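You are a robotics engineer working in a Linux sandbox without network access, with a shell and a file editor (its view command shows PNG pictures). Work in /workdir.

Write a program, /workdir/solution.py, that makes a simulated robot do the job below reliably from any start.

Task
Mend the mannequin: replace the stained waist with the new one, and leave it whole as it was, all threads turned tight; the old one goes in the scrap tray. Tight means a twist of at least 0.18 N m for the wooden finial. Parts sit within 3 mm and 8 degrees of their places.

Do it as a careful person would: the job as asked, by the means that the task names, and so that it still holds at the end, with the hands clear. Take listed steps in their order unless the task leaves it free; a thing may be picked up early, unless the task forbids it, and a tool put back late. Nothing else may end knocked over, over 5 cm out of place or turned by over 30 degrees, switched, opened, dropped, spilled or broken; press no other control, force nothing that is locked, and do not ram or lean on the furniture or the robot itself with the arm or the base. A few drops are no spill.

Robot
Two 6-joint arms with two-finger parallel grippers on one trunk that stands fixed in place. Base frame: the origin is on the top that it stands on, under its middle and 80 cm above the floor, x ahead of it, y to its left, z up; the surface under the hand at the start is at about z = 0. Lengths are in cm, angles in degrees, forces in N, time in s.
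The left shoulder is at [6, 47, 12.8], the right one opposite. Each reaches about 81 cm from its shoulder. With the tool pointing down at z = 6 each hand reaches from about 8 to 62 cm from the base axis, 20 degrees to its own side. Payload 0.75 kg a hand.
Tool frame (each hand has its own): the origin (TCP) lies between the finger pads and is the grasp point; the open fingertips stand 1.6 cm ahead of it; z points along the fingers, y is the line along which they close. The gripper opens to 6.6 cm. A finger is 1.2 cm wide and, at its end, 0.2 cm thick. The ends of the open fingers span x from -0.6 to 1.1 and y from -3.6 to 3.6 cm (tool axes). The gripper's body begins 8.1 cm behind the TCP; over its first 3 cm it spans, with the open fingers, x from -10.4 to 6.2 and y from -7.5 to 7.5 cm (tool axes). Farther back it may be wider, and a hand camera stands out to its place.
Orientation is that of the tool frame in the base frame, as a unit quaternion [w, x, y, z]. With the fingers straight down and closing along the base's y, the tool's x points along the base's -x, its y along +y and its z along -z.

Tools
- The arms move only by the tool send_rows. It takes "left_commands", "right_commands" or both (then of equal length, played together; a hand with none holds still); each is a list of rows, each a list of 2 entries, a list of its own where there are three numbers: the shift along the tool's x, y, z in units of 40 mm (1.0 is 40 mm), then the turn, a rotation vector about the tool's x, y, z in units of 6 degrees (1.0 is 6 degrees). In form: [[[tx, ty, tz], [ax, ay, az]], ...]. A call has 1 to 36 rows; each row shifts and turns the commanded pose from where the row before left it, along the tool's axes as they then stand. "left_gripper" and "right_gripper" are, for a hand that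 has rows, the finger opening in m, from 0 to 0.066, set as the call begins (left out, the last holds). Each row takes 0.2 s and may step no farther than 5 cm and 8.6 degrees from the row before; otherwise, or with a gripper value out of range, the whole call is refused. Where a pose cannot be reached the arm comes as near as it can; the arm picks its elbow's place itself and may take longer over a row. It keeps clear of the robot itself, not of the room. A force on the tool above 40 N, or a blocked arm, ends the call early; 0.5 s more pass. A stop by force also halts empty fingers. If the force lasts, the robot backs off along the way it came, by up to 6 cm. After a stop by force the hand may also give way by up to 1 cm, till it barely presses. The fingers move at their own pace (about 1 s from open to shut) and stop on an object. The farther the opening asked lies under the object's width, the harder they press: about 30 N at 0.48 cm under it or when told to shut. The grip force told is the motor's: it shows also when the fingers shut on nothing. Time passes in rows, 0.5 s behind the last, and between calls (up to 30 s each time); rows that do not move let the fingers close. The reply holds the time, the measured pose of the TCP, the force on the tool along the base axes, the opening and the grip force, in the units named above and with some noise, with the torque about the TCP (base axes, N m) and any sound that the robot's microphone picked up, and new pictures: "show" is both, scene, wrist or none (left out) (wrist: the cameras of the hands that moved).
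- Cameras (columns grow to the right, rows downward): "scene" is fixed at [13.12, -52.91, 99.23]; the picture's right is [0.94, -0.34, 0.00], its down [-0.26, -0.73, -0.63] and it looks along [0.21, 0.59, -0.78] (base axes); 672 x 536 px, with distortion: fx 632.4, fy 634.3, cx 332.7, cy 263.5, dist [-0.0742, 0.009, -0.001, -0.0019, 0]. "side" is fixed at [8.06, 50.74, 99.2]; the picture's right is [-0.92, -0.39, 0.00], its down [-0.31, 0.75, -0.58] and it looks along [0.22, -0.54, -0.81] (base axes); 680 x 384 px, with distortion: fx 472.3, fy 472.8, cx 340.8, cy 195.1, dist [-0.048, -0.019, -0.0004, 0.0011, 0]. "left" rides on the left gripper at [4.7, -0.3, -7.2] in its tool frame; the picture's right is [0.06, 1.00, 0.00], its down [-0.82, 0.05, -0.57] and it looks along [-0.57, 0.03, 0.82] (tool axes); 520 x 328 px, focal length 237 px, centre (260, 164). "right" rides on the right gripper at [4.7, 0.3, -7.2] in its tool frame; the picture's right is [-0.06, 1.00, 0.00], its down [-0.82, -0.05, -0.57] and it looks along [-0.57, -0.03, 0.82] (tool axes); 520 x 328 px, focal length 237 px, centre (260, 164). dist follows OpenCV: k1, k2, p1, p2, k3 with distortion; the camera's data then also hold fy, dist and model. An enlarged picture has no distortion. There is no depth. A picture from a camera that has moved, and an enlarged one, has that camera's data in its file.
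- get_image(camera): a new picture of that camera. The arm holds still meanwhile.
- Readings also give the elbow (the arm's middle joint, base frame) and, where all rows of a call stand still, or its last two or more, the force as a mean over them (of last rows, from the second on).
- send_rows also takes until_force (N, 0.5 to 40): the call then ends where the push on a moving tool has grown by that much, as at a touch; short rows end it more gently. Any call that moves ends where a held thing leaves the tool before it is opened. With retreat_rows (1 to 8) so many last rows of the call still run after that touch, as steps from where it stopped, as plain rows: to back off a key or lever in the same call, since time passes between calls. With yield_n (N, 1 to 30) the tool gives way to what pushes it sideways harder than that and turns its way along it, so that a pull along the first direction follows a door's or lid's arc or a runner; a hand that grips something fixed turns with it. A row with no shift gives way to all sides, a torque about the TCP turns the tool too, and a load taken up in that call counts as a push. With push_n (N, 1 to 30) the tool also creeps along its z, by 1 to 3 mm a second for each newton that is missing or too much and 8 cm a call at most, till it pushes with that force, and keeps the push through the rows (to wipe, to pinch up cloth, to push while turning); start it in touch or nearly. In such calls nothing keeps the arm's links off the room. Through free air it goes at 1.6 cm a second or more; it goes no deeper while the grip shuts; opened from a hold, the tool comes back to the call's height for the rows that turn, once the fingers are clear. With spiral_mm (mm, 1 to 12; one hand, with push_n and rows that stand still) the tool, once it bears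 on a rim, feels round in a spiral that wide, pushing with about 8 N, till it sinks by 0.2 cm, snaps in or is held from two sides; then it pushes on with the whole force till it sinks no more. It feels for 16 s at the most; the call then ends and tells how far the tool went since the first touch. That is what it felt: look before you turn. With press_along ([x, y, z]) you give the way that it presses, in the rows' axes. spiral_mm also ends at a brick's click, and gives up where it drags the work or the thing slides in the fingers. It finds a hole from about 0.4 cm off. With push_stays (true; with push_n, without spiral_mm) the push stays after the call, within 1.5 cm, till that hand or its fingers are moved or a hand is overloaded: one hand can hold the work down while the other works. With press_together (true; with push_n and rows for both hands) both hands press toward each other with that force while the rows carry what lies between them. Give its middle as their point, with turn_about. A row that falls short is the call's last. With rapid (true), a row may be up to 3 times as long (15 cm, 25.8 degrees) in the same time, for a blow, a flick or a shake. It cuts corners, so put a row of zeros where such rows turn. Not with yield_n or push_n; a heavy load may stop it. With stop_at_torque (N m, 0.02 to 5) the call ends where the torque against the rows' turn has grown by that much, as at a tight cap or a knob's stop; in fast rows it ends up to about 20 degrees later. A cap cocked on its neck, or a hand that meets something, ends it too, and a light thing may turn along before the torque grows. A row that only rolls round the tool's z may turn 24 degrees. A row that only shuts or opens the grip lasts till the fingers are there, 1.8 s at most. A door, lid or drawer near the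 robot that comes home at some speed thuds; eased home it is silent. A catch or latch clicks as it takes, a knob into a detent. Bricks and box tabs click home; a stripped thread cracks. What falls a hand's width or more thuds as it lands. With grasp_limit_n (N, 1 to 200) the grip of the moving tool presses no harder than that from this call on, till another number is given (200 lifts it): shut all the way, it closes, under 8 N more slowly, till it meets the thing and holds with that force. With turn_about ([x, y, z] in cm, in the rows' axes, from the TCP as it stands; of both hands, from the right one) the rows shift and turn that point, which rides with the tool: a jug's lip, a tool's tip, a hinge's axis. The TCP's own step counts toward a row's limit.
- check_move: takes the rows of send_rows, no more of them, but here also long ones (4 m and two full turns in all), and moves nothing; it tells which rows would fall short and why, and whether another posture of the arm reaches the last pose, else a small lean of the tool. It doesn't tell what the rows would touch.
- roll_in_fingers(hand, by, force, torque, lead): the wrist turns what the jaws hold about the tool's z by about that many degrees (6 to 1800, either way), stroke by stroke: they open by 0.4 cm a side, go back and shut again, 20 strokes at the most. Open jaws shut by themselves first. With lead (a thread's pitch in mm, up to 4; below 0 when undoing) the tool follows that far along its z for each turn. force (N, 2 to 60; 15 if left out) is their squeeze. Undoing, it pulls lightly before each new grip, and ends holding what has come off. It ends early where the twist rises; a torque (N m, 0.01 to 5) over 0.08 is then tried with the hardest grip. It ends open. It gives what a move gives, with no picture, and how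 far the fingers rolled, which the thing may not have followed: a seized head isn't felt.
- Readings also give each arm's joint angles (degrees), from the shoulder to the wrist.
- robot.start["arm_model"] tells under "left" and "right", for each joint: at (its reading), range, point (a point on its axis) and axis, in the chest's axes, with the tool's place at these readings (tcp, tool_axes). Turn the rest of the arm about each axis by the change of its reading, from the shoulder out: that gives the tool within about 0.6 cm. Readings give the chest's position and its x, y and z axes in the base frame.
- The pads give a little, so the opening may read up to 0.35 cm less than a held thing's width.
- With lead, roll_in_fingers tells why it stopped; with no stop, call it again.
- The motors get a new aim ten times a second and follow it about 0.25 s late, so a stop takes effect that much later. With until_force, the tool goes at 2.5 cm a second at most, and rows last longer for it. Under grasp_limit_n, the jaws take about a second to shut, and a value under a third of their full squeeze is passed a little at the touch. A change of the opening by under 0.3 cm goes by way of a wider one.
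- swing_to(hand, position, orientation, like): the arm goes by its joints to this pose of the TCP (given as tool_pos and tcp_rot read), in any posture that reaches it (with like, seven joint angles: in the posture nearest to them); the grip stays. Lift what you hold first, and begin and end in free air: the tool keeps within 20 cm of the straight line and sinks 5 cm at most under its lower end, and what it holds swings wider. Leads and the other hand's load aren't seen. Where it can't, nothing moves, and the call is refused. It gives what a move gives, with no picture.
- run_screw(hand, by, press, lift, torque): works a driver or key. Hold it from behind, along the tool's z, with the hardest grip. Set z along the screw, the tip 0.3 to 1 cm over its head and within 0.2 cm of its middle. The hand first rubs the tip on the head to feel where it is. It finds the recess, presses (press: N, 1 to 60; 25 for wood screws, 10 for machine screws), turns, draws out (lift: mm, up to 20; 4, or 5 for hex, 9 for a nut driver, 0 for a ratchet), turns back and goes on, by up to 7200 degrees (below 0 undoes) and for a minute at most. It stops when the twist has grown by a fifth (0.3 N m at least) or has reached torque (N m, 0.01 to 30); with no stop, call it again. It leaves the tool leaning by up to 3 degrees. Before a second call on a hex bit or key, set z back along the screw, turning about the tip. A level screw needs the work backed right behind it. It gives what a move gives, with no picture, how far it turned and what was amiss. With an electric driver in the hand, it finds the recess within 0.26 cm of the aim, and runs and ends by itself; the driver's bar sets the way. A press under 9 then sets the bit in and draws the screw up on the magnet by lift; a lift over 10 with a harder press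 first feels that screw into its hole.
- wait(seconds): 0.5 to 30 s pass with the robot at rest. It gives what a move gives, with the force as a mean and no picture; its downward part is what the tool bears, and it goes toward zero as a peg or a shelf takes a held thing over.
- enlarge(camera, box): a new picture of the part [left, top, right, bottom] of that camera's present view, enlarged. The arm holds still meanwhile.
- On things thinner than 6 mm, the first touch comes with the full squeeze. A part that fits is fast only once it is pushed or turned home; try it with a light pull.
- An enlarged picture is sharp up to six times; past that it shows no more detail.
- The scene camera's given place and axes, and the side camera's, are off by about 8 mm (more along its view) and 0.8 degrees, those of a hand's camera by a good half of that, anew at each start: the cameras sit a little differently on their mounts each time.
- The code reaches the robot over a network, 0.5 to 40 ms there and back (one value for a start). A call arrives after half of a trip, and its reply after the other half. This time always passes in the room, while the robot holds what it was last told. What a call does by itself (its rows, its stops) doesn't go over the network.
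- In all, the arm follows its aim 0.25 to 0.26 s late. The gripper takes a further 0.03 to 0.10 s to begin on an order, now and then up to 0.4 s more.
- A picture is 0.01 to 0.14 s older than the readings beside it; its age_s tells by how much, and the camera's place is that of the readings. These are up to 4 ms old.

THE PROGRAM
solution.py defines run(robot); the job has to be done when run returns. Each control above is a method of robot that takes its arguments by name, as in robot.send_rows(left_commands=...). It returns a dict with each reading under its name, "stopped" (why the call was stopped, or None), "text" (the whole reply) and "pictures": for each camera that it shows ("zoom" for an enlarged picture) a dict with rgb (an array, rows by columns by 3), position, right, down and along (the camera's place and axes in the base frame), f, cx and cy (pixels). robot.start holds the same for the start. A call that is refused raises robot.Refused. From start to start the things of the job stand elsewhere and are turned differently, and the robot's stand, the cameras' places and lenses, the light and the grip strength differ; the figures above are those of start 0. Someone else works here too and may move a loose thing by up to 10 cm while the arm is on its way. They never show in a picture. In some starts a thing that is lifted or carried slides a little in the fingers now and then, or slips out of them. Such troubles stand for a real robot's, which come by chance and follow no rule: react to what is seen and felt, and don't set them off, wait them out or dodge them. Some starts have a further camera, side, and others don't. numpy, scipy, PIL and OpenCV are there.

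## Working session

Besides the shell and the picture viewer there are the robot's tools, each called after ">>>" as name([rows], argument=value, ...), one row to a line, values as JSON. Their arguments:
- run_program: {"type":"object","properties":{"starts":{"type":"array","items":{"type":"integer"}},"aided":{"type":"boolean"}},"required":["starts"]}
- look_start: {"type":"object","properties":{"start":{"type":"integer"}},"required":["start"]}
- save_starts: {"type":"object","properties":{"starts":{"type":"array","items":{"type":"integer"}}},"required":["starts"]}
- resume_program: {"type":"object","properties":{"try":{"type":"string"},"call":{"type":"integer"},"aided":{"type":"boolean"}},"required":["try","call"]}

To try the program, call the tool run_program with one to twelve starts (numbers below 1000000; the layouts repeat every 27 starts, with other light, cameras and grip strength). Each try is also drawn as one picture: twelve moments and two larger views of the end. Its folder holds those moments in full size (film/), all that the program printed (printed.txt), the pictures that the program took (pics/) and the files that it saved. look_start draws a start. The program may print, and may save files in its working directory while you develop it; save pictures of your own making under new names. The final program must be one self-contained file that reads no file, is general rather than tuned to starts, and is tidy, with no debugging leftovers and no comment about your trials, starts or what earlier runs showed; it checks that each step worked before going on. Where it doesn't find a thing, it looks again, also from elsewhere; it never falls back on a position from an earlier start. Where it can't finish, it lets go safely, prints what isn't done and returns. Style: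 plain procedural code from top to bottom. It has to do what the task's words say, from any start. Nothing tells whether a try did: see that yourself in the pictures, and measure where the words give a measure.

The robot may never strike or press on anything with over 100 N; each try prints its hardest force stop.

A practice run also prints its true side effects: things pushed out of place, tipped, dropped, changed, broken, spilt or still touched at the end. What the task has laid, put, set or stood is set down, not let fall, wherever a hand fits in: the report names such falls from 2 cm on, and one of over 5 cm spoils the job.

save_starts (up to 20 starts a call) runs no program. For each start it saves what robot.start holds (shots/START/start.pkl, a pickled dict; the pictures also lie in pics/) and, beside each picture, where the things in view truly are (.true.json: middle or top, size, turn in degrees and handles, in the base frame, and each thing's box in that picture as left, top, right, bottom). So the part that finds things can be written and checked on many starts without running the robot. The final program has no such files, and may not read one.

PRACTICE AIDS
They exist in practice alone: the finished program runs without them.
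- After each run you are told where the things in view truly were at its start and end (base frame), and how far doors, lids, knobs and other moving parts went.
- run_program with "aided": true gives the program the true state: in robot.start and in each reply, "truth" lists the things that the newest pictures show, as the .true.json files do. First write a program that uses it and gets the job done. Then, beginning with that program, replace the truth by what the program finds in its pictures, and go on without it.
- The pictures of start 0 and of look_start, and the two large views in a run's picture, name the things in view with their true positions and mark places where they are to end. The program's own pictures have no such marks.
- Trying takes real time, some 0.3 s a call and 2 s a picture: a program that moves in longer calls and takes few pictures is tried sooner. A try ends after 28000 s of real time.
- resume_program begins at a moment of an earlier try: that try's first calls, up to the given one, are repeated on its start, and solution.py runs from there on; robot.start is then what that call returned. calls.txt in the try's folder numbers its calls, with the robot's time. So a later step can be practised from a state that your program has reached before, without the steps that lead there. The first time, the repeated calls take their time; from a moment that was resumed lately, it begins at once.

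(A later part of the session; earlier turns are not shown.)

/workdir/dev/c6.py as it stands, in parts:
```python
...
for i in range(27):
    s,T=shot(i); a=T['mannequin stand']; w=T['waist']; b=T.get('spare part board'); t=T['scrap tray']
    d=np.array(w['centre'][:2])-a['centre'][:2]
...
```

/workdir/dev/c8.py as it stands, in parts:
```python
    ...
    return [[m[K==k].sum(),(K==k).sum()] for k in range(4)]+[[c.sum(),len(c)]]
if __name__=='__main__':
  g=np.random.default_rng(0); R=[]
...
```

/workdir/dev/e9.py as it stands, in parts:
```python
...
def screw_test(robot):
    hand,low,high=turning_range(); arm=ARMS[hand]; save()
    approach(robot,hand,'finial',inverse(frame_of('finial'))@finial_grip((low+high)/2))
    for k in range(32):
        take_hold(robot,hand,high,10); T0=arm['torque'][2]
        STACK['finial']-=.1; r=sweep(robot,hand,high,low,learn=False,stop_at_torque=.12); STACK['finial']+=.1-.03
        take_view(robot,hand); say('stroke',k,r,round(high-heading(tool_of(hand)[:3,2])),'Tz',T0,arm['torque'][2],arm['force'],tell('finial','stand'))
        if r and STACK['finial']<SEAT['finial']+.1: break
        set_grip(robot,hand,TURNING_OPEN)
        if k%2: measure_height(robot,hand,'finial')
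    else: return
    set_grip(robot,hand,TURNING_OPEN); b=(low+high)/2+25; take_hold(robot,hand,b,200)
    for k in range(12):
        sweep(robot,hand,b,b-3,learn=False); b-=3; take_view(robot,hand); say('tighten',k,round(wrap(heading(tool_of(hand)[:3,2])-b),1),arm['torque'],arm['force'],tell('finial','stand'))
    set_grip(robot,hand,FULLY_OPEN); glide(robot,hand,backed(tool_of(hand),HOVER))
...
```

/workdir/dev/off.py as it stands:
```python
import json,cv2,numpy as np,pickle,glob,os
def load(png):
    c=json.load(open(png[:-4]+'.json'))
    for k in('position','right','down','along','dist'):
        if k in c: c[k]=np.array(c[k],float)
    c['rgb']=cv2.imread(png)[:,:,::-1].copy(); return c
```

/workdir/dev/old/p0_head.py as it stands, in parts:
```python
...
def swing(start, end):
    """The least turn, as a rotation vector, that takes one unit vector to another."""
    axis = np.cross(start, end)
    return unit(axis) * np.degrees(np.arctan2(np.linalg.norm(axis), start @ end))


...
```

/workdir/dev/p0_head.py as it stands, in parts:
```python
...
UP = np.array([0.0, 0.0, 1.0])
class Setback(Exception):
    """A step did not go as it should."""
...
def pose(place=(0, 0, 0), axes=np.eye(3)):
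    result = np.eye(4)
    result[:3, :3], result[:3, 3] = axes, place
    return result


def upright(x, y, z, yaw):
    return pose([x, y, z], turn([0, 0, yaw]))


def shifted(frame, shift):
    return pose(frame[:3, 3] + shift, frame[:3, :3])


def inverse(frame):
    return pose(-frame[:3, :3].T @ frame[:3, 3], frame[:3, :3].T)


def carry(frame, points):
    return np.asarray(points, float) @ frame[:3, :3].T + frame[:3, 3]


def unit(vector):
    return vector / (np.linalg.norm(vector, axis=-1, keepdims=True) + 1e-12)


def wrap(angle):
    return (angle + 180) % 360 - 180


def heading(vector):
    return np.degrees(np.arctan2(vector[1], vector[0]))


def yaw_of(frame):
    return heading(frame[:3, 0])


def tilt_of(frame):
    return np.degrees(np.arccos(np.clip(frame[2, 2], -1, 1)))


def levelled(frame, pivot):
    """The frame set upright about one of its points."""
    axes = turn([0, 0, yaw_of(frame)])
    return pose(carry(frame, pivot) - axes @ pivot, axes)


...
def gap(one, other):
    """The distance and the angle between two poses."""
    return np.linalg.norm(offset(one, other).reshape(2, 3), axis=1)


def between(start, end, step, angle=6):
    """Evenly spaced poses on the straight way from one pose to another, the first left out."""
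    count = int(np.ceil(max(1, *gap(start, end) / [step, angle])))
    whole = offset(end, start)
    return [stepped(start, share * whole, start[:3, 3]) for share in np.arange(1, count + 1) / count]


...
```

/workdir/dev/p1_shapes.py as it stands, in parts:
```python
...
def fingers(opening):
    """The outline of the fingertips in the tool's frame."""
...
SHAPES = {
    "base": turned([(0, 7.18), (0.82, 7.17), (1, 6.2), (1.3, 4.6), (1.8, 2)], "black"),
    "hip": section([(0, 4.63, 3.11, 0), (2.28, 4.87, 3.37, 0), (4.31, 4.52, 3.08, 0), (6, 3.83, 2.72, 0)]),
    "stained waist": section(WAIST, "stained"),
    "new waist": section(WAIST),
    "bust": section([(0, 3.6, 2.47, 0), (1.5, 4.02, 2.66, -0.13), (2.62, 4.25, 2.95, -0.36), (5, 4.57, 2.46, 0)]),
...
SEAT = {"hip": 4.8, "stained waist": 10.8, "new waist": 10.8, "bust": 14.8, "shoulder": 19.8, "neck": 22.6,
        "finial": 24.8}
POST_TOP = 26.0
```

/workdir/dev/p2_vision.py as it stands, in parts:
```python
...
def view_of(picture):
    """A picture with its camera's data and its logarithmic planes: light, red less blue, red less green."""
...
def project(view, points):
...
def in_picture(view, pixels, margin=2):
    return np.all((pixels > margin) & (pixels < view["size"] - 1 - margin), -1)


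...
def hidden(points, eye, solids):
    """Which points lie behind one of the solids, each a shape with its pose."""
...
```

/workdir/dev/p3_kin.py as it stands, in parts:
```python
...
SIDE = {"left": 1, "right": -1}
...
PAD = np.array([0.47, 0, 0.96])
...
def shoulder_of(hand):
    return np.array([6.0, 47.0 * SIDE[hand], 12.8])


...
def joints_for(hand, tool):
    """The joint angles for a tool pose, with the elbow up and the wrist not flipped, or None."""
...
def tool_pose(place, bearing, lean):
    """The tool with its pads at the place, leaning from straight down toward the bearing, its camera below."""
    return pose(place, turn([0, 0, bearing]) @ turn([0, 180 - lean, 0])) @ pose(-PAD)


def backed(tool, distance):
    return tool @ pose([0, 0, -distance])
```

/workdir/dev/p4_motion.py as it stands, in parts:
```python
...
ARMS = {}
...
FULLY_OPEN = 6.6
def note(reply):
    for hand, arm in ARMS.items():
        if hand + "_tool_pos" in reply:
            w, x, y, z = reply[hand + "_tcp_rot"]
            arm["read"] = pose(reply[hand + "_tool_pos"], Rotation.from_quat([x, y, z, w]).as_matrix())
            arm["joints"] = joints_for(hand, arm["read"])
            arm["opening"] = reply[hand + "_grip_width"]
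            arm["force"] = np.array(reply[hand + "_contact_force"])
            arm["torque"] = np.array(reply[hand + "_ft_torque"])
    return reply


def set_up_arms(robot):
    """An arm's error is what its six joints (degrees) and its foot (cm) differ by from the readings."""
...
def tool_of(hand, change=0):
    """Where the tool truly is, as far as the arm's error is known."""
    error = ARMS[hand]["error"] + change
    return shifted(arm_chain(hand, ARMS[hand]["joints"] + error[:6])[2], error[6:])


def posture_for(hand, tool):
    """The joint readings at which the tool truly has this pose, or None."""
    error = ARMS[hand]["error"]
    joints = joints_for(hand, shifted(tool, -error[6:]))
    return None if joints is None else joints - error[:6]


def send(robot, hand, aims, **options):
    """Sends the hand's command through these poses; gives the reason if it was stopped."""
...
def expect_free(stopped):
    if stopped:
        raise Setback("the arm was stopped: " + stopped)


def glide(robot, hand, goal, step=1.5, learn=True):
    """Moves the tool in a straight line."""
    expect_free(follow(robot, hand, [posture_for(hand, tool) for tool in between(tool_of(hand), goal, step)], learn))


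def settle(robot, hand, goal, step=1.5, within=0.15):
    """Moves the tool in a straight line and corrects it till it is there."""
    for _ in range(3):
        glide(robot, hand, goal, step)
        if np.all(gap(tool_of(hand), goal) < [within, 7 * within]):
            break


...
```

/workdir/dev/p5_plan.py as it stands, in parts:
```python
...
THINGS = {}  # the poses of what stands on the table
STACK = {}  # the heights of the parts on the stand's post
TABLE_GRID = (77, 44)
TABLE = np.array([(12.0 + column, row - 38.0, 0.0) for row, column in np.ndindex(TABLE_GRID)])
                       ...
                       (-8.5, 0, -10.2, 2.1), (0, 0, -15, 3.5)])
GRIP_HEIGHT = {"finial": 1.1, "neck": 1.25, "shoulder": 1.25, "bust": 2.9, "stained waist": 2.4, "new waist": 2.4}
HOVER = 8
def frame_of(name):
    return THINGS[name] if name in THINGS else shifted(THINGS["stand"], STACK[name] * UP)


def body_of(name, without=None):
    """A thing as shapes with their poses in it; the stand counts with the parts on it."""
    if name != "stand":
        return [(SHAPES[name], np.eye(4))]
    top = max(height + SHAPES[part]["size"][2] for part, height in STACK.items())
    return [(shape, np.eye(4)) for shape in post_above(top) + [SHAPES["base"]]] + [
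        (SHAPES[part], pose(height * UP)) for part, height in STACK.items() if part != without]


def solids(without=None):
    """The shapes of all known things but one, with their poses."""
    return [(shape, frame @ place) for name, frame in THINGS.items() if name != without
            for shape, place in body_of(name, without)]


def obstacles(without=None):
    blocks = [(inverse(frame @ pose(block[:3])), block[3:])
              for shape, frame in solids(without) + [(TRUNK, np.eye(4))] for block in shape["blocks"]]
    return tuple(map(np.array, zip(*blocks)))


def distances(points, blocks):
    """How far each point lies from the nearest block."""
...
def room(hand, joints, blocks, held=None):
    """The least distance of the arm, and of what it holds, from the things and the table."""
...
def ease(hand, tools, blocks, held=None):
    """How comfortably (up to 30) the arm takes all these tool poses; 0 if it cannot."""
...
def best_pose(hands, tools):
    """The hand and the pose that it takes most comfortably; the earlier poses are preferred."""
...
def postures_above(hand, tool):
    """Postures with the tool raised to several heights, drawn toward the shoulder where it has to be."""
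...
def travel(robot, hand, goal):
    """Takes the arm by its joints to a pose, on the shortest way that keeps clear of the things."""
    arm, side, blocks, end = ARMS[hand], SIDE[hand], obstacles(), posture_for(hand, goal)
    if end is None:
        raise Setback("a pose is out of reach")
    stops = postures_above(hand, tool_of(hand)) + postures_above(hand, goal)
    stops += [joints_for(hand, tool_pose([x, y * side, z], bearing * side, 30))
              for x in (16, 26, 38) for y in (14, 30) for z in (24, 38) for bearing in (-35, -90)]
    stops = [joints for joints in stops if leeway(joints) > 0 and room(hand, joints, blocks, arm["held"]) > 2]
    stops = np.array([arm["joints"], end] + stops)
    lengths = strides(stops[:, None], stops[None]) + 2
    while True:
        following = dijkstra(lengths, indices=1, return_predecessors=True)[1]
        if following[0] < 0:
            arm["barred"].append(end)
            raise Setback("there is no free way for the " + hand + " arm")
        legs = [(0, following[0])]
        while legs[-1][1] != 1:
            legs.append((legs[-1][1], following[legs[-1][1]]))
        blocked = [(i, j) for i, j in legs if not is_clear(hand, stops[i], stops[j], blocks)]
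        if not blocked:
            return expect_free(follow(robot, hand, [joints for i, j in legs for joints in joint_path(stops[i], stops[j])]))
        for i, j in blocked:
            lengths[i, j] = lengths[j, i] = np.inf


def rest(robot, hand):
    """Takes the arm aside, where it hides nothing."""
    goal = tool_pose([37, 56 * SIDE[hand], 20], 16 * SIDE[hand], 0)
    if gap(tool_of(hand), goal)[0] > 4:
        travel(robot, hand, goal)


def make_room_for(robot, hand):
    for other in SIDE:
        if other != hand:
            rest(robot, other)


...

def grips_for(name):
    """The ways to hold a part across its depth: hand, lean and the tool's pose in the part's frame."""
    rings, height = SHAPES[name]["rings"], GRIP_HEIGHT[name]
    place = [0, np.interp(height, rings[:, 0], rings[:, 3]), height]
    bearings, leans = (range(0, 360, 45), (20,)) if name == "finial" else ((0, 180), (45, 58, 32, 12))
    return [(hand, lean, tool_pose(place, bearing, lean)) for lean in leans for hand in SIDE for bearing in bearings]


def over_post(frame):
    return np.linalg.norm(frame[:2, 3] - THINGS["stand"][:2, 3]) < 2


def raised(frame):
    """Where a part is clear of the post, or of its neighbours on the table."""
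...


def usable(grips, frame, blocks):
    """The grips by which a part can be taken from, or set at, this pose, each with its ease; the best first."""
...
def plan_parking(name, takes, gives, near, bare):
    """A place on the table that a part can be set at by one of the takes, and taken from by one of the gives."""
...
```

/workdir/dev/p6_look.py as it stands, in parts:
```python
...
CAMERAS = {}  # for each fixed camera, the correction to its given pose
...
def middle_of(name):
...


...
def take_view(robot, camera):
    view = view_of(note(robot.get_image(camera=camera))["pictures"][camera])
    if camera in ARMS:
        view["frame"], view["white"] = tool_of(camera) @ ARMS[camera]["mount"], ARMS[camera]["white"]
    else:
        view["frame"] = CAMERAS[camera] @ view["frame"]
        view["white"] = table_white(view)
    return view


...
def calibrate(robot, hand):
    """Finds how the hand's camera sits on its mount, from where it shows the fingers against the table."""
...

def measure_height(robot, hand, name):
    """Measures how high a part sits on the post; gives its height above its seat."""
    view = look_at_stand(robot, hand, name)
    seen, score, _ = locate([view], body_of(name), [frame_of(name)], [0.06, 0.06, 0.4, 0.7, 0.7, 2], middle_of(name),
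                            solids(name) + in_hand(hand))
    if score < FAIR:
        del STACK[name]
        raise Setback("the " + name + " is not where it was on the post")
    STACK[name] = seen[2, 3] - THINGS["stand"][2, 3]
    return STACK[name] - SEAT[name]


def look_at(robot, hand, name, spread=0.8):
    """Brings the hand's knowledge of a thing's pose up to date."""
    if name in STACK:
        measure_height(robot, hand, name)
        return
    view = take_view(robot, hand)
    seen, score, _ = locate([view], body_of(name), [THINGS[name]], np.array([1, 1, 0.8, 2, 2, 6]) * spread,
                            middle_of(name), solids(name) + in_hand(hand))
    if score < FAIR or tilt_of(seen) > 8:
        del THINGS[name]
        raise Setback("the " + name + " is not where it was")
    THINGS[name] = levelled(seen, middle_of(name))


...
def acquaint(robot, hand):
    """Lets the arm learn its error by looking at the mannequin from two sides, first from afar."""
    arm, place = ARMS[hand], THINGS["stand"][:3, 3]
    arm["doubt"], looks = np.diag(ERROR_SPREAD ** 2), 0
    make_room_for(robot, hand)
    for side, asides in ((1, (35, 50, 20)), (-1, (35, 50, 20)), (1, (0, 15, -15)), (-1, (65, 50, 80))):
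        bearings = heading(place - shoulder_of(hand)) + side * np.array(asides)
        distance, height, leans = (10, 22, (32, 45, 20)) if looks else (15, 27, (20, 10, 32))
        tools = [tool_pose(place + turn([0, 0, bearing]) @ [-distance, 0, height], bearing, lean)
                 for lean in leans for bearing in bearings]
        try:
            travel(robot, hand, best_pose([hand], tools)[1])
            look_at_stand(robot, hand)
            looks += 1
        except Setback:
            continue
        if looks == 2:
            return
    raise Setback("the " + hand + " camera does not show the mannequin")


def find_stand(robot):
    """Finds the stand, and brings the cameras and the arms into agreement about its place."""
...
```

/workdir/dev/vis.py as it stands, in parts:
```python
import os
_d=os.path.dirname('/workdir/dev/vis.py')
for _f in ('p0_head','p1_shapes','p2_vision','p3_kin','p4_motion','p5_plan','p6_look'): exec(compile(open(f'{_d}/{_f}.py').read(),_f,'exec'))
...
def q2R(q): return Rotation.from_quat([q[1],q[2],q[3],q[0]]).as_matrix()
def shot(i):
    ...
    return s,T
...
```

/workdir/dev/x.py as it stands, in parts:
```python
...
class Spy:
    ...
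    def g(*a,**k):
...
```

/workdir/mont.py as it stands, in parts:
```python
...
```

```bash
cd /workdir; python3 - <<'E'
def sub(f,a,b):
    s=open(f).read(); assert s.count(a)==1,(f,a,s.count(a)); open(f,'w').write(s.replace(a,b))
f='dev/p6_look.py'
sub(f,'''        measure_height(robot, hand, name)
        return
''','''        look_at_stand(robot, hand)
        return
''')
sub(f,'''        del STACK[name]
        raise Setback("the " + name + " is not where it was on the post")''','''        forget(name)
        raise Setback("the " + name + " is not where it was on the post")''')
sub(f,'''        del THINGS[name]
        raise''','''        forget(name)
        raise''')
sub(f,'''            del THINGS[name]
''','''            forget(name)
''')
sub('dev/p5_plan.py','''def body_of(''','''def forget(name):
    THINGS.pop(name, None)
    STACK.pop(name, None)


def body_of(''')
E
cat > dev/p7_job.py <<'E'

# ---------------------------------------------------------------- taking and setting parts

GRIP_FORCE = 20
PECKS = [(0.12, 0), (0.26, 0), (0, 0), (0.12, 0.16), (0.12, -0.16), (0.4, 0), (-0.14, 0),
         (0.26, 0.12), (0.26, -0.12), (0, 0.12), (0, -0.12), (0.12, 0.32), (0.12, -0.32)]


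def approach(robot, hand, name, grip):
    """Brings the open fingers round a part, looking at it on the way."""
    make_room_for(robot, hand)
    travel(robot, hand, backed(frame_of(name) @ grip, HOVER))
    look_at(robot, hand, name)
    if not usable([(hand, 45, grip)], frame_of(name), obstacles(name)):
        raise Setback("the " + name + " has to be taken from another side")
    for distance in (HOVER - 1, 3.5):
        glide(robot, hand, backed(frame_of(name) @ grip, distance))
    look_at(robot, hand, name, 0.3)
    settle(robot, hand, frame_of(name) @ grip, 1)


def grasp(robot, hand, name, force):
    rings = SHAPES[name]["rings"]
    set_grip(robot, hand, 0, force)
    if not -0.7 < ARMS[hand]["opening"] - 2 * np.interp(GRIP_HEIGHT[name], rings[:, 0], rings[:, 2]) < 0.6:
        forget(name)
        raise Setback("the fingers did not close on the " + name)


def holding(hand, frame):
    """The tool's pose that puts the held part at this pose."""
    return frame @ inverse(ARMS[hand]["held"][1])


def part_pose(hand):
    return tool_of(hand) @ ARMS[hand]["held"][1]


def lift(robot, hand):
    """Draws the held part straight up, off the post or the table."""
    frame = part_pose(hand)
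    if over_post(frame) and tilt_of(frame) < 8:
        frame = upright(*THINGS["stand"][:2, 3], frame[2, 3], yaw_of(frame))
    if raised(frame)[2, 3] > frame[2, 3] + 1:
        for higher in [shifted(frame, UP)] + between(shifted(frame, UP), raised(frame), 4):
            glide(robot, hand, holding(hand, higher), 0.8)


def take_up(robot, hand, name):
    """Grips the part that is between the fingers and lifts it."""
    grasp(robot, hand, name, GRIP_FORCE)
    place = inverse(tool_of(hand)) @ frame_of(name)
    place[1, 3] -= carry(place, grips_for(name)[0][2][:3, 3] + grips_for(name)[0][2][:3, :3] @ PAD)[1]
    ARMS[hand]["held"] = name, place
    forget(name)
    lift(robot, hand)
    look_in_hand(robot, hand)


def lower(robot, hand, goal, heights, limit=5):
    """Lowers the held part through these heights above the goal till it bears on something.

    Gives the height that it came to and whether it bears."""
    arm, pushes = ARMS[hand], []
    for height in heights:
        sag = arm["sag"]
        glide(robot, hand, holding(hand, shifted(goal, height * UP)), 0.8)
        push, lag = arm["force"][2], part_pose(hand)[2, 3] - goal[2, 3] - height
        if pushes and lag > (0.15 if push > np.median(pushes) + limit else 0.45):
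            arm["sag"] = sag
            send(robot, hand, [shifted(arm["aim"], lag * UP)])
            return height + lag, True
        pushes.append(push)
    return height + lag, False


def draw_back(robot, hand):
    tool = tool_of(hand)
    set_grip(robot, hand, FULLY_OPEN)
    for distance in (2.5, HOVER):
        glide(robot, hand, backed(tool, distance))


def release(robot, hand):
    """Lets go of the held part where it stands and draws the hand back."""
    name, frame = ARMS[hand]["held"][0], part_pose(hand)
    if over_post(frame):
        STACK[name] = frame[2, 3] - THINGS["stand"][2, 3]
    else:
        THINGS[name] = levelled(frame, middle_of(name))
    ARMS[hand]["held"] = None
    draw_back(robot, hand)


def put_down(robot, hand, goal):
    """Sets the held part on the table or in the tray."""
    name = ARMS[hand]["held"][0]
    if in_tray(goal):
        goal = sight_tray(robot, hand, goal)
    travel(robot, hand, holding(hand, raised(goal)))
    look_in_hand(robot, hand)
    height, _ = lower(robot, hand, goal, np.r_[6, np.arange(4.6, 1, -0.7), np.arange(0.7, -1.8, -0.4)])
    if height > 1.2:
        raise Setback("something is in the way of the " + name)
    release(robot, hand)
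    look_at(robot, hand, name)


def in_tray(frame):
    return np.all(np.abs(carry(inverse(THINGS["tray"]), frame[:3, 3])) < [5.5, 4, 1.6])


def sight_tray(robot, hand, goal):
    """Looks at the tray past the held part; gives the goal where the tray now has it."""
    above, inside = holding(hand, raised(goal)), inverse(THINGS["tray"]) @ goal
    along, across = unit(above[:3, 2] * [1, 1, 0]), above[:3, 1]
    tools = [shifted(above, rise * UP - back * along + aside * across)
             for back, rise in ((14, 4), (9, 3), (5, 0)) for aside in (9, -9, 0)]
    travel(robot, hand, best_pose([hand], tools)[1])
    look_at(robot, hand, "tray", 1.5)
    return THINGS["tray"] @ inside


def sight_post(robot, hand, goal):
    """Looks at the post past the held part, from the one side and from the other."""
    above = holding(hand, raised(goal))
    along, across = unit(above[:3, 2] * [1, 1, 0]), above[:3, 1]
    for side in (1, -1):
        tools = [shifted(above, side * aside * across - back * along - UP) for back, aside in ((7, 8.5), (3, 7))]
        travel(robot, hand, best_pose([hand], tools)[1])
        look_at_stand(robot, hand)


def thread_on(robot, hand, goal):
    """Tries the held part on the stud, here and there, till it goes over it; gives its height above the goal."""
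    name, entry = ARMS[hand]["held"][0], POST_TOP - goal[2, 3]
    sight_post(robot, hand, goal)
    travel(robot, hand, holding(hand, raised(goal)))
    along, across = unit(tool_of(hand)[:3, 2] * [1, 1, 0]), tool_of(hand)[:3, 1]
    for ahead, aside in PECKS:
        look_in_hand(robot, hand)
        if name == "finial":
            glide(robot, hand, holding(hand, shifted(goal, (entry + 2) * UP)))
            look_at_stand(robot, hand)
        heights = entry + np.array([1.3, 0.7, 0.3, 0, -0.25, -0.5])
        height, _ = lower(robot, hand, shifted(goal, ahead * along + aside * across), heights, 4)
        if height < entry - 0.28:
            return height
        glide(robot, hand, holding(hand, raised(goal)))
    raise Setback("the " + name + " does not go onto the post")


def put_on_post(robot, hand, goal):
    """Guides the held part down the post to its seat; where it jams, it is eased back and held more loosely."""
    name = ARMS[hand]["held"][0]
    height = thread_on(robot, hand, goal)
    for _ in range(6):
        steps = height - np.r_[0.5:3:0.5, 3.5:16:1]
        height, bears = lower(robot, hand, goal, np.r_[steps[steps > 0.9], np.arange(min(0.6, height - 0.3), -1.3, -0.3)], 9)
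        if height < 0.5:
            break
        height += 0.7
        glide(robot, hand, holding(hand, shifted(goal, height * UP)), 0.4)
        set_grip(robot, hand, 0, 6)
        look_in_hand(robot, hand)
    if not bears or height > 1.9:
        raise Setback("the " + name + " does not reach its seat")
    release(robot, hand)
    if abs(measure_height(robot, hand, name) + SEAT[name] - goal[2, 3]) < 0.3:
        STACK[name] = goal[2, 3]


def move(robot, name, goals, bare):
    """Takes a part to one of the goals, or to a place on the table from where it can go on."""
    (hand, _, grip), goal = plan_leg(name, goals, bare)
    approach(robot, hand, name, grip)
    take_up(robot, hand, name)
    (put_on_post if over_post(goal) else put_down)(robot, hand, goal)


def put_aside(robot, hand):
    """Sets the held part down on a free place of the table."""
    lift(robot, hand)
    near = part_pose(hand)[:3, 3]
    rest(robot, hand)
    name, place = ARMS[hand]["held"]
    rating, _, goal = plan_parking(name, [(hand, 45, inverse(place))], [], near, bare_table(robot))
    if rating == 0:
        raise Setback("there is no place for the " + name)
    put_down(robot, hand, goal)


# ---------------------------------------------------------------- the finial's thread

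THREAD_LENGTH = 0.6
TURNING_OPEN = 4.6
LIGHT_GRIP, HARD_GRIP = 10, 200
SEATED_TORQUE, TIGHT_TORQUE = 0.12, 0.25


def finial_grip(bearing):
    return tool_pose(frame_of("finial")[:3, 3] + GRIP_HEIGHT["finial"] * UP, bearing, 20)


def reach_for_finial(robot):
    """Brings the hand that can swing round the finial best to it; gives the hand, its bearing and half its swing."""
    choices, blocks = [], obstacles("finial")
    for hand in SIDE:
        middle = heading(THINGS["stand"][:3, 3] - shoulder_of(hand))
        for half in range(20, 66, 5):
            tools = [finial_grip(middle + share * half) for share in (-1, -0.5, 0, 0.5, 1)]
            rating = ease(hand, tools + [backed(tools[2], HOVER)], blocks)
            choices.append((min(rating, 8) * half + rating, hand, middle, half))
    rating, hand, middle, half = max(choices)
    if rating == 0:
        raise Setback("the finial cannot be reached")
    approach(robot, hand, "finial", inverse(frame_of("finial")) @ finial_grip(middle))
    return hand, middle, half


def sweep(robot, hand, start, end, step=7, rise=0, **options):
    """Swings the hand round the finial's axis."""
    bearings = np.linspace(start, end, int(np.ceil(abs(end - start) / step)) + 1)[1:]
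    path = [posture_for(hand, shifted(finial_grip(bearing), rise * UP)) for bearing in bearings]
    return follow(robot, hand, path, **options)


def take_hold(robot, hand, bearing, force):
    """Swings the open fingers round the finial to this bearing and shuts them."""
    now = bearing + wrap(heading(tool_of(hand)[:3, 2]) - bearing)
    if abs(now - bearing) > 5:
        expect_free(sweep(robot, hand, now, bearing))
    if gap(tool_of(hand), finial_grip(bearing))[0] > 0.2:
        glide(robot, hand, finial_grip(bearing), learn=False)
    grasp(robot, hand, "finial", force)


def stroke(robot, hand, start, end, force, **options):
    """Turns the finial once and lets go, bearing down on it when it goes on; tells whether the torque ended it."""
    take_hold(robot, hand, start, force)
    rise = tool_of(hand)[2, 3] - finial_grip(start)[2, 3] - (0.25 if end < start else 0)
    stopped = sweep(robot, hand, start, end, 3 if force == HARD_GRIP else 7, rise, learn=False, **options)
    set_grip(robot, hand, TURNING_OPEN)
    if stopped and "torque" not in stopped:
        expect_free(stopped)
    return bool(stopped)


def comes_off(robot, hand, bearing):
    """Tries with a light pull whether the finial has left its thread; if so, it stays in the fingers."""
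    take_hold(robot, hand, bearing, 4)
    start, height = tool_of(hand), STACK["finial"]
    glide(robot, hand, shifted(start, 0.5 * UP), 0.3)
    STACK["finial"] += 0.3
    if measure_height(robot, hand, "finial") > height - SEAT["finial"] + 0.2:
        return True
    glide(robot, hand, start, 0.3)
    set_grip(robot, hand, TURNING_OPEN)
    STACK["finial"] = height
    return False


def unscrew(robot):
    """Turns the finial out of its thread and sets it aside."""
    hand, middle, half = reach_for_finial(robot)
    before, rise = 0, measure_height(robot, hand, "finial")
    for batch in range(14):
        if rise < THREAD_LENGTH / 2 and (batch == 0 or rise < before + 0.04):
            stroke(robot, hand, middle - 20, middle + 20, HARD_GRIP)
        for _ in range(4 if rise < THREAD_LENGTH - 0.1 else 2):
            stroke(robot, hand, middle - half, middle + half, LIGHT_GRIP)
        before, rise = rise, measure_height(robot, hand, "finial")
        if rise > THREAD_LENGTH - 0.08 and comes_off(robot, hand, middle):
            take_up(robot, hand, "finial")
            put_aside(robot, hand)
            return
    raise Setback("the finial does not come off")


def screw_on(robot):
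    """Turns the finial down its thread, then tightens it till two strokes in a row end on the torque."""
    hand, middle, half = reach_for_finial(robot)
    rises = [measure_height(robot, hand, "finial")]
    for _ in range(30):
        stopped = any(stroke(robot, hand, middle + half, middle - half, LIGHT_GRIP, stop_at_torque=SEATED_TORQUE)
                      for _ in range(2))
        rises.append(measure_height(robot, hand, "finial"))
        stalled = len(rises) > 3 and rises[-1] > rises[-4] - 0.06
        if rises[-1] < 0.15 and (stopped or stalled):
            break
    else:
        raise Setback("the finial does not go down its thread")
    stops = []
    while stops[-2:] != [True, True]:
        if len(stops) == 16:
            raise Setback("the finial does not get tight")
        stops.append(stroke(robot, hand, middle + 20, middle - 20, HARD_GRIP, stop_at_torque=TIGHT_TORQUE))
        measure_height(robot, hand, "finial")
    draw_back(robot, hand)


# ---------------------------------------------------------------- the job

def survey(robot, _):
    for hand in SIDE:
        set_grip(robot, hand, FULLY_OPEN)
        calibrate(robot, hand)
    find_stand(robot)
    take_stock(robot)


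def take_off(robot, name):
    if name == "finial" and name in STACK:
        unscrew(robot)
    elif name in STACK:
        move(robot, name, [], take_stock(robot))


def scrap(robot, name):
    for _ in range(4):
        bare = take_stock(robot)
        if in_tray(frame_of(name)):
            return
        move(robot, name, [THINGS["tray"] @ upright(0, 0, 0.4, yaw) for yaw in range(0, 360, 30)], bare)
    raise Setback("the " + name + " does not get into the tray")


def put_on(robot, name):
    height, yaws = (SEAT[name] + THREAD_LENGTH, range(0, 360, 15)) if name == "finial" else (SEAT[name], [0])
    for _ in range(4):
        if STACK.get(name, np.inf) < height + 0.3:
            return screw_on(robot) if name == "finial" else None
        bare = take_stock(robot)
        move(robot, name, [THINGS["stand"] @ upright(0, 0, height, yaw) for yaw in yaws], bare)
    raise Setback("the " + name + " does not get onto its seat")


def free_hands(robot):
    """Sets down what the hands hold and takes them aside."""
    note(robot.wait(seconds=3))
    for hand, arm in ARMS.items():
        if arm["held"] and arm["opening"] > 1:
            put_aside(robot, hand)
        arm["held"] = None
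        if room(hand, arm["joints"], obstacles()) < 2:
            draw_back(robot, hand)
        set_grip(robot, hand, FULLY_OPEN)
        if tool_of(hand)[2, 3] < 15:
            follow(robot, hand, [posture_for(hand, tool) for tool in between(tool_of(hand), shifted(tool_of(hand), 8 * UP), 2)])
    make_room_for(robot, None)


def persist(robot, step, name):
    """Does a step; after a setback it frees the hands, looks for everything anew and tries again."""
    for attempt in range(6):
        try:
            if attempt:
                free_hands(robot)
            if attempt and step is not survey:
                find_stand(robot)
                take_stock(robot)
            step(robot, name)
            return None
        except (Setback, robot.Refused) as setback:
            trouble = str(setback)
    return trouble


def run(robot):
    STACK.update({name: height for name, height in SEAT.items() if name != "new waist"})
    CAMERAS.update({camera: np.eye(4) for camera in ("scene", "side") if camera in robot.start["pictures"]})
    set_up_arms(robot)
    steps = [(survey, "the table")] + [(take_off, name) for name in ("finial", "neck", "shoulder", "bust")]
    steps += [(scrap, "stained waist")] + [(put_on, name) for name in ("new waist", "bust", "shoulder", "neck", "finial")]
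    steps += [(scrap, "stained waist")]
    for index, (step, name) in enumerate(steps):
        trouble = persist(robot, step, name)
        if trouble:
            print("Not done, as " + trouble + ":", "; ".join(s.__name__ + " " + n for s, n in steps[index:]))
            free_hands(robot)
            return
    print("The mannequin is mended.")
E
python3 - <<'E'
def sub(f,a,b):
    s=open(f).read(); assert s.count(a)==1,(f,a,s.count(a)); open(f,'w').write(s.replace(a,b))
sub('/workdir/dev/p7_job.py','''carry(place, grips_for(name)[0][2][:3, 3] + grips_for(name)[0][2][:3, :3] @ PAD)[1]''','carry(place, grip_point(name))[1]')
sub('/workdir/dev/p5_plan.py','''def grips_for(name):
    """The ways to hold a part across its depth: hand, lean and the tool's pose in the part's frame."""
    rings, height = SHAPES[name]["rings"], GRIP_HEIGHT[name]
    place = [0, np.interp(height, rings[:, 0], rings[:, 3]), height]
''','''def grip_point(name):
    rings, height = SHAPES[name]["rings"], GRIP_HEIGHT[name]
    return np.array([0, np.interp(height, rings[:, 0], rings[:, 3]), height])


def grips_for(name):
    """The ways to hold a part across its depth: hand, lean and the tool's pose in the part's frame."""
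''')
sub('/workdir/dev/p5_plan.py','tool_pose(place, bearing, lean)) for lean in leans for hand','tool_pose(grip_point(name), bearing, lean))\n            for lean in leans for hand')
E
cat > dev/mock.py <<'E'
# kinematic dry run of the planner over the layouts
import sys; sys.path.insert(0,'/workdir/dev')
__file__='/workdir/dev/vis.py'; exec(open(__file__).read())
import time,traceback
exec(compile(open('/workdir/dev/p7_job.py').read(),'p7','exec'))
N=[0]; O=[]
def follow(robot,hand,path,learn=True,**kw):
    if any(j is None for j in path): return 'out of reach'
    if min(map(leeway,path))<-6: print('   LIMIT',hand,min(path,key=leeway))
    ARMS[hand]['joints']=path[-1]; N[0]+=len(path)+6
    if 'stop_at_torque' in kw: return 'torque'
def set_grip(*a,**k): pass
def grasp(*a): pass
def look_at(*a): pass
def look_in_hand(*a): pass
def look_at_stand(*a): pass
def comes_off(robot,hand,b): take_hold(robot,hand,b,4); return True
def measure_height(robot,hand,name):
    if sys._getframe(1).f_code.co_name=='unscrew': STACK[name]=25.4
    if sys._getframe(1).f_code.co_name=='screw_on': STACK[name]=24.8
    return STACK[name]-SEAT[name]
def lower(robot,hand,goal,heights,limit=0):
    h=max(0,heights[-1]); glide(robot,hand,holding(hand,shifted(goal,h*UP))); return h,True
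_plan_leg=plan_leg
def plan_leg(name,goals,bare):
    t=time.time(); (hand,lean,grip),goal=r=_plan_leg(name,goals,bare); e0=usable([(hand,lean,grip)],frame_of(name),obstacles(name))[0][0]; e1=usable([(hand,lean,grip)],goal,obstacles(name))[0][0]
    O.append('%s:%s%d(%d,%d)'%(name[:3],hand[0],lean,e0,e1)+('' if over_post(goal) else '@%d,%d'%tuple(goal[:2,3]))+('[%.0fs]'%(time.time()-t) if time.time()-t>3 else '')); return r
_travel=travel
def travel(robot,hand,goal):
    t=time.time(); _travel(robot,hand,goal)
    if time.time()-t>2: O.append('{%.0fs}'%(time.time()-t))
def one(i,seed=0):
    global bare_table,take_stock
    s,T=shot(i); g=np.random.default_rng(i+100*seed); THINGS.clear(); STACK.clear(); STACK.update({n:z for n,z in SEAT.items() if n!='new waist'}); O.clear()
    for h in SIDE: ARMS[h]={'joints':joints_for(h,pose(s[h+'_tool_pos'],q2R(s[h+'_tcp_rot']))),'error':np.r_[g.normal(size=6)*[1,1,1,2,1.5,2],0,0,0],'held':None,'barred':[]}
    for h in SIDE: travel(None,h,tool_pose([24,38*SIDE[h],33],-25*SIDE[h],0))
    make_room_for(None,None)
    for n,tn in(('stand','mannequin stand'),('tray','scrap tray'),('new waist','waist')):
        c=T[tn]['centre']; THINGS[n]=upright(c[0],c[1],c[2]-2 if n=='new waist' else 0,T[tn]['yaw'])
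    b=T.get('spare part board',{'centre':[36,-15]})['centre']
    def bare_table(robot):
        make_room_for(None,None)
        bare=~((abs(TABLE[:,0]-b[0])<6.5)&(abs(TABLE[:,1]-b[1])<7.5))&(distances(TABLE+.5*UP,obstacles())>1)&(TABLE[:,1]>-33)
        bare&=distances(TABLE+.5*UP,(inverse(THINGS['tray'])[None],np.array([[7.5,6,2]])))>0
        v=view_of(s['pictures']['scene'])
        if seed: bare&=~hidden(TABLE,v['frame'][:3,3],solids())&in_picture(v,project(v,TABLE))
        return cv2.distanceTransform(np.pad(bare.reshape(TABLE_GRID),1).astype(np.uint8),cv2.DIST_L2,5)[1:-1,1:-1].ravel()
    take_stock=bare_table
    def shove(name):
        for _ in range(100):
            a=g.uniform(0,6.3); F=shifted(THINGS[name],g.uniform(4,10)*np.array([np.cos(a),np.sin(a),0]))@upright(0,0,0,g.uniform(-30,30))
            if distances(F[None,:3,3]+UP*.5,obstacles(name))[0]>SHAPES[name]['size'][0]+.5 and 14<F[0,3]<52: THINGS[name]=F; return
    t=time.time()
    try:
        for h in SIDE: acquaint(None,h)
        for n in('finial','neck','shoulder','bust'): take_off(None,n)
        O.append('fin@%d,%d'%tuple(THINGS['finial'][:2,3]))
        scrap(None,'stained waist')
        for n in('new waist','bust','shoulder','neck','finial'):
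            if seed and g.random()<(.7 if n=='new waist' else .2): shove(n); O.append('*')
            put_on(None,n)
        make_room_for(None,None)
    except Setback as e: O.append('FAILED '+str(e)+' '+str([f.name for f in traceback.extract_tb(e.__traceback__)][1:]))
    print(i,N[0],'%.0fs'%(time.time()-t),*O,flush=True); N[0]=0
if __name__=='__main__':
    for i in range(int(sys.argv[1]),int(sys.argv[2])): one(i,int(sys.argv[3]) if len(sys.argv)>3 else 0)
E
(timeout 500 python3 dev/mock.py 0 14 > /tmp/m1.txt 2>&1 &) ; timeout 500 python3 dev/mock.py 14 27 > /tmp/m2.txt 2>&1; sleep 20; cat /tmp/m1.txt /tmp/m2.txt | cut -c1-260
```

```text
0 2447 3s nec:l45(23,29)@48,2 sho:r45(16,29)@22,-22 bus:l45(28,30)@18,22 fin@20,7 sta:l58(25,24)@36,18 new:r32(28,27)@20,-10 new:r58(19,25) bus:l45(30,28) sho:r45(29,16) nec:r45(27,23) fin:r20(26,26)
1 1666 2s nec:r45(23,29)@20,-24 sho:l45(16,29)@18,26 bus:l45(28,30)@48,2 fin@17,12 sta:r58(25,8)@36,18 new:r12(25,25)@48,-14 new:r58(25,25) bus:l45(30,28) FAILED no pose to look from is within reach ['put_on', 'move', 'put_on_post', 'thread_on', 'sight_post', 
2 2256 2s nec:l45(23,29)@48,2 sho:l45(16,29)@18,10 bus:l45(28,25)@18,28 fin@19,-15 sta:l58(25,24)@36,18 new:r58(16,25) bus:l45(25,28) sho:l45(29,16) nec:r45(27,23) fin:r20(26,26)
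3 1440 1s nec:l45(23,29)@18,10 sho:r45(16,29)@48,-14 bus:l45(28,30)@18,22 fin@24,-23 sta:r58(25,9)@34,17 new:r58(13,25) bus:l45(30,28) FAILED no pose to look from is within reach ['put_on', 'move', 'put_on_post', 'thread_on', 'sight_post', 'best_pose']
4 421 0s FAILED there is no free way for the left arm ['take_off', 'unscrew', 'put_aside', 'put_down', 'travel', 'travel']
5 2467 2s nec:l45(23,29)@20,14 sho:r45(16,29)@22,-22 bus:l45(28,26)@18,28 fin@17,-8 sta:l58(25,16)@36,23 new:r32(23,28)@48,-26 new:r58(25,25) bus:l45(26,28) sho:r45(29,16) nec:l45(29,23) fin:l20(18,13)
6 2272 2s nec:r45(23,29)@48,-10 sho:l45(16,29)@18,22 bus:l45(28,30)@48,2 fin@20,7 sta:l58(25,24)@36,18 new:r58(20,25) bus:l45(30,28) sho:l45(29,16) nec:r45(29,23) fin:r20(26,26)
7 2366 2s nec:r45(23,29)@48,-6 sho:l45(16,29)@18,24 bus:r45(28,30)@18,-26 fin@18,10 sta:l58(25,16)@36,23 new:r58(19,25) bus:r45(30,28) sho:l45(29,16) nec:r45(29,23) fin:l20(26,14)
8 2459 3s nec:r45(23,29)@46,-4 sho:l45(16,29)@18,24 bus:r45(28,30)@48,-16 fin@20,10 sta:l58(23,24)@36,18 new:r32(27,26)@18,-26 new:r58(16,25) bus:r45(30,28) sho:l45(29,16) nec:l45(24,23) fin:r20(26,26)
9 1951 2s nec:r45(23,29)@22,-22 sho:r45(16,29)@48,-26 bus:l45(28,30)@48,0 fin@18,11 sta:l58(20,24)@34,17 new:r58(25,18) bus:l45(30,28) sho:r45(29,16) nec:r45(29,23) fin:r20(15,26) FAILED there is no free way for the right arm ['put_on', 'move', 'approach', 'tr
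10 2449 2s nec:l45(23,29)@18,16 sho:r45(16,29)@18,-10 bus:r45(28,30)@48,-26 fin@47,4 sta:l58(25,15)@36,28 new:r32(28,28)@24,-26 new:r58(22,25) bus:r45(30,28) sho:r45(29,16) nec:l45(29,23) fin:l20(26,26)
11 2563 3s nec:l45(23,29)@20,22 sho:r45(16,29)@48,-12 bus:r45(28,30)@22,-26 fin@17,-11 sta:r58(25,25)@34,-6 sta:l32(26,28)@36,23 new:r58(10,25) bus:r45(30,28) sho:r45(29,16) nec:l45(29,23) fin:l20(26,26)
12 2303 2s nec:l45(23,29)@18,14 sho:l45(16,24)@18,28 bus:r45(28,30)@48,-8 fin@46,4 sta:l58(25,17)@36,23 new:r58(6,25) bus:r45(30,28) sho:l45(24,16) nec:l45(29,23) fin:l20(26,17)
13 2327 2s nec:r45(23,29)@36,0 sho:r45(16,29)@22,-12 bus:l45(28,30)@48,8 fin@18,26 sta:l58(21,15)@36,28 new:r58(15,8) bus:l45(30,28) sho:r45(29,16) nec:r45(29,23) fin:l20(25,26)
14 2370 2s nec:l45(23,29)@48,2 sho:r45(16,29)@18,-26 bus:l45(28,30)@18,8 fin@47,-10 sta:l58(25,24)@35,17 new:r32(13,22)@48,-24 new:r58(25,25) bus:l45(30,28) sho:r45(29,16) nec:l45(29,23) fin:r20(26,26)
15 374 0s FAILED there is no free way for the right arm ['take_off', 'unscrew', 'put_aside', 'put_down', 'travel', 'travel']
16 2257 3s nec:r45(23,29)@46,-8 sho:l45(16,29)@18,22 bus:r45(28,30)@44,2 fin@18,7 sta:l58(25,24)@36,18 new:r58(14,25) bus:r45(30,28) sho:l45(29,16) nec:r45(29,23) fin:r20(26,26)
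17 2255 2s nec:r45(23,29)@48,-10 sho:r45(16,29)@22,-22 bus:l45(28,30)@18,22 fin@20,7 sta:l58(25,24)@36,17 new:r58(28,25) bus:l45(30,28) sho:r45(29,16) nec:r45(29,23) fin:r20(26,26)
18 2713 3s nec:r45(23,29)@22,-12 sho:l45(16,29)@18,24 bus:r45(28,30)@18,-26 fin@38,3 sta:r58(25,25)@32,-6 sta:l32(24,28)@36,23 new:r12(25,25)@48,-18 new:r58(25,25) bus:r45(30,28) sho:l45(29,16) nec:r45(29,23) fin:l20(26,26)
19 2525 3s nec:r45(23,29)@22,-24 sho:l45(16,29)@18,24 bus:l45(28,30)@38,0 fin@20,10 sta:l58(25,24)@36,18 new:l45(20,20)@50,32 new:l58(25,25) bus:l45(30,28) sho:l45(29,16) nec:r45(29,23) fin:r20(18,26)
20 2429 3s nec:r45(23,29)@48,-10 sho:l45(16,29)@18,22 bus:l45(28,30)@48,2 fin@20,7 sta:l58(25,24)@36,18 new:r12(25,18)@18,-26 new:r58(16,25) bus:l45(30,28) sho:l45(29,16) nec:r45(29,23) fin:r20(26,26)
21 2410 2s nec:r45(23,29)@48,-10 sho:r45(16,29)@48,-26 bus:l45(28,30)@18,22 fin@20,7 sta:l58(25,24)@36,18 new:r12(25,25)@18,-14 new:r58(25,25) bus:l45(30,28) sho:r45(29,16) nec:r45(29,23) fin:r20(26,26)
22 2347 2s nec:r45(23,29)@20,-20 sho:l32(16,28)@18,26 bus:r45(28,30)@48,-16 fin@17,11 sta:l58(19,24)@36,18 new:l58(25,19) bus:r45(30,28) sho:l45(19,16) nec:r45(29,23) fin:r20(20,26)
23 2333 2s nec:r45(23,29)@48,-6 sho:l45(16,29)@18,24 bus:l45(28,30)@48,6 fin@18,10 sta:l58(25,16)@36,23 new:r58(25,25) bus:l45(30,28) sho:l45(29,16) nec:r45(29,23) fin:l20(26,13)
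24 2279 2s nec:l45(23,29)@48,2 sho:r45(16,29)@48,-14 bus:l45(28,30)@18,22 fin@20,7 sta:l58(25,24)@36,18 new:r58(12,25) bus:l45(30,28) sho:r45(29,16) nec:r45(24,23) fin:r20(26,26)
25 2392 2s nec:l45(23,29)@40,8 sho:r45(16,29)@18,-12 bus:r45(28,30)@24,-26 fin@18,24 sta:l58(22,15)@36,28 new:r58(21,14) bus:r45(30,28) sho:r45(29,16) nec:l45(29,23) fin:l20(26,26)
26 2340 2s nec:r45(23,29)@22,-14 sho:r45(16,29)@48,-4 bus:r45(28,30)@48,-24 fin@20,19 sta:l58(24,15)@36,28 new:r58(15,14) bus:r45(30,28) sho:l45(17,16) nec:r45(29,23) fin:l20(26,26)
```

```bash
cd /workdir; cat > dev/d3.py <<'E'
import sys; sys.argv=['x']; __name__='m'; exec(open('/workdir/dev/mock.py').read())
_t=travel
def travel(robot,hand,goal):
    try: _t(robot,hand,goal)
    except Setback:
        b=obstacles(); e=posture_for(hand,goal); print(' travel fail',hand,'from',tool_of(hand)[:3,3],'to',goal[:3,3],goal[:3,2],'joints',e,'rooms',room(hand,ARMS[hand]['joints'],b,ARMS[hand]['held']),room(hand,e,b,ARMS[hand]['held']),'stand',THINGS['stand'][:3,3],[round(room(hand,j,b,ARMS[hand]['held']),1) for j in postures_above(hand,goal)]); raise
_b=best_pose
def best_pose(hands,tools):
    try: return _b(hands,tools)
    except Setback:
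        for t in tools: j=posture_for(hands[0],t); print(' pose',t[:3,3],t[:3,2],j,j is not None and room(hands[0],j,obstacles(),ARMS[hands[0]]['held']))
        raise
for i in (1,3,4,9,15): one(i)
E
python3 dev/d3.py | cut -c1-250
```

```text
 pose [ 9.71 -3.26 31.41] [ 0.32 -0.63 -0.71] [-94.47   2.97  79.73  28.06  56.9  -38.07] -6.3905394492166545
 pose [12.86 -6.14 31.41] [ 0.32 -0.63 -0.71] [-89.72   8.69  72.21  24.34  56.66 -32.14] -2.7727351392198214
1 1666 1s nec:r45(23,29)@20,-24 sho:l45(16,29)@18,26 bus:l45(28,30)@48,2 fin@17,12 sta:r58(25,8)@36,18 new:r12(25,25)@48,-14 new:r58(25,25) bus:l45(30,28) FAILED no pose to look from is within reach ['put_on', 'move', 'put_on_post', 'thread_on', 'sig
 pose [ 9.38  1.75 28.06] [ 0.26 -0.22 -0.94] [-94.66  13.33  67.86  16.94  89.26 -50.98] -4.88911566318561
 pose [ 7.3  -1.54 28.06] [ 0.31 -0.14 -0.94] [-98.18  25.63  49.47  20.32 100.48 -66.32] -8.269872617219882
 pose [12.24  4.38 28.06] [ 0.2  -0.28 -0.94] [-88.48   5.37  78.36  11.57  82.   -31.15] -1.071060937076087
 pose [ 9.52  1.63 28.03] [ 0.13 -0.11 -0.98] [-90.91  18.97  58.03   8.75  99.13 -46.99] -3.302233488761874
 pose [ 7.46 -1.61 28.03] [ 0.16 -0.07 -0.98] [-94.09  30.63  39.47  10.82 108.56 -63.42] -5.686326025979989
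 pose [12.34  4.23 28.03] [ 0.1  -0.14 -0.98] [-85.83  12.09  67.88   5.96  94.06 -27.82] -0.8162758994908677
 pose [ 9.21  1.89 28.06] [ 0.41 -0.34 -0.85] [-99.37   8.    78.55  28.26  79.07 -58.48] -6.143590575378757
 pose [ 7.09 -1.44 28.06] [ 0.48 -0.22 -0.85] [-103.01   21.48   59.56   32.11   92.87  -71.96] -7.59264581761958
 pose [12.11  4.56 28.06] [ 0.3  -0.43 -0.85] [-92.02  -1.48  90.03  20.36  68.37 -37.9 ] -0.8111484207174886
 pose [10.56 -2.63 31.41] [ 0.16 -0.69 -0.71] [-89.85   2.64  84.21  10.93  51.89 -13.42] -3.4728848161989987
 pose [12.92 -6.19 31.41] [ 0.16 -0.69 -0.71] [-86.63  10.06  74.82   7.87  53.38  -9.04] -2.0743711602472166
3 1440 1s nec:l45(23,29)@18,10 sho:r45(16,29)@48,-14 bus:l45(28,30)@18,22 fin@24,-23 sta:r58(25,9)@34,17 new:r58(13,25) bus:l45(30,28) FAILED no pose to look from is within reach ['put_on', 'move', 'put_on_post', 'thread_on', 'sight_post', 'best_pose
 travel fail left from [37.45 56.13 20.96] to [ 22.11 -10.03   9.66] [ 0.33 -0.1  -0.94] joints [-79.5   46.77  42.95  16.76  82.49 -65.13] rooms 18.625482587433268 3.4729586994461235 stand [21.6  6.8  0. ] [np.float64(1.7), np.float64(3.3), np.float
4 421 0s FAILED there is no free way for the left arm ['take_off', 'unscrew', 'put_aside', 'put_down', 'travel', 'travel', 'travel']
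 travel fail right from [ 37.45 -56.13  20.96] to [16.15 10.15  9.68] [ 0.24  0.24 -0.94] joints [ 83.77  37.08  61.83 -11.95  69.15  40.28] rooms 18.625482587433268 0.8166443010957742 stand [22.2 -4.6  0. ] [np.float64(0.8), np.float64(0.2), np.floa
9 1951 2s nec:r45(23,29)@22,-22 sho:r45(16,29)@48,-26 bus:l45(28,30)@48,0 fin@18,11 sta:l58(20,24)@34,17 new:r58(25,18) bus:l45(30,28) sho:r45(29,16) nec:r45(29,23) fin:r20(15,26) FAILED there is no free way for the right arm ['put_on', 'move', 'appr
 travel fail right from [ 37.45 -56.13  20.96] to [20.08 14.08  9.66] [ 0.25  0.24 -0.94] joints [ 82.22  50.19  36.52 -16.36  75.84  39.07] rooms 18.625482587433268 3.0400872306489406 stand [22.3 -2.5  0. ] [np.float64(1.7), np.float64(2.7), np.floa
15 374 0s FAILED there is no free way for the right arm ['take_off', 'unscrew', 'put_aside', 'put_down', 'travel', 'travel', 'travel']
```

```bash
cd /workdir; ls runs/014_start10/film | head -20; python3 mont.py v/a.png 2 620 shots/4/pics/000_scene.png runs/014_start10/film/$(ls runs/014_start10/film | sed -n 6p)
```

```text
00_0s.png
01_45s.png
02_85s.png
03_160s.png
04_267s.png
05_391s.png
06_551s.png
07_662s.png
08_777s.png
09_937s.png
10_1156s.png
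11_1380s.png
```

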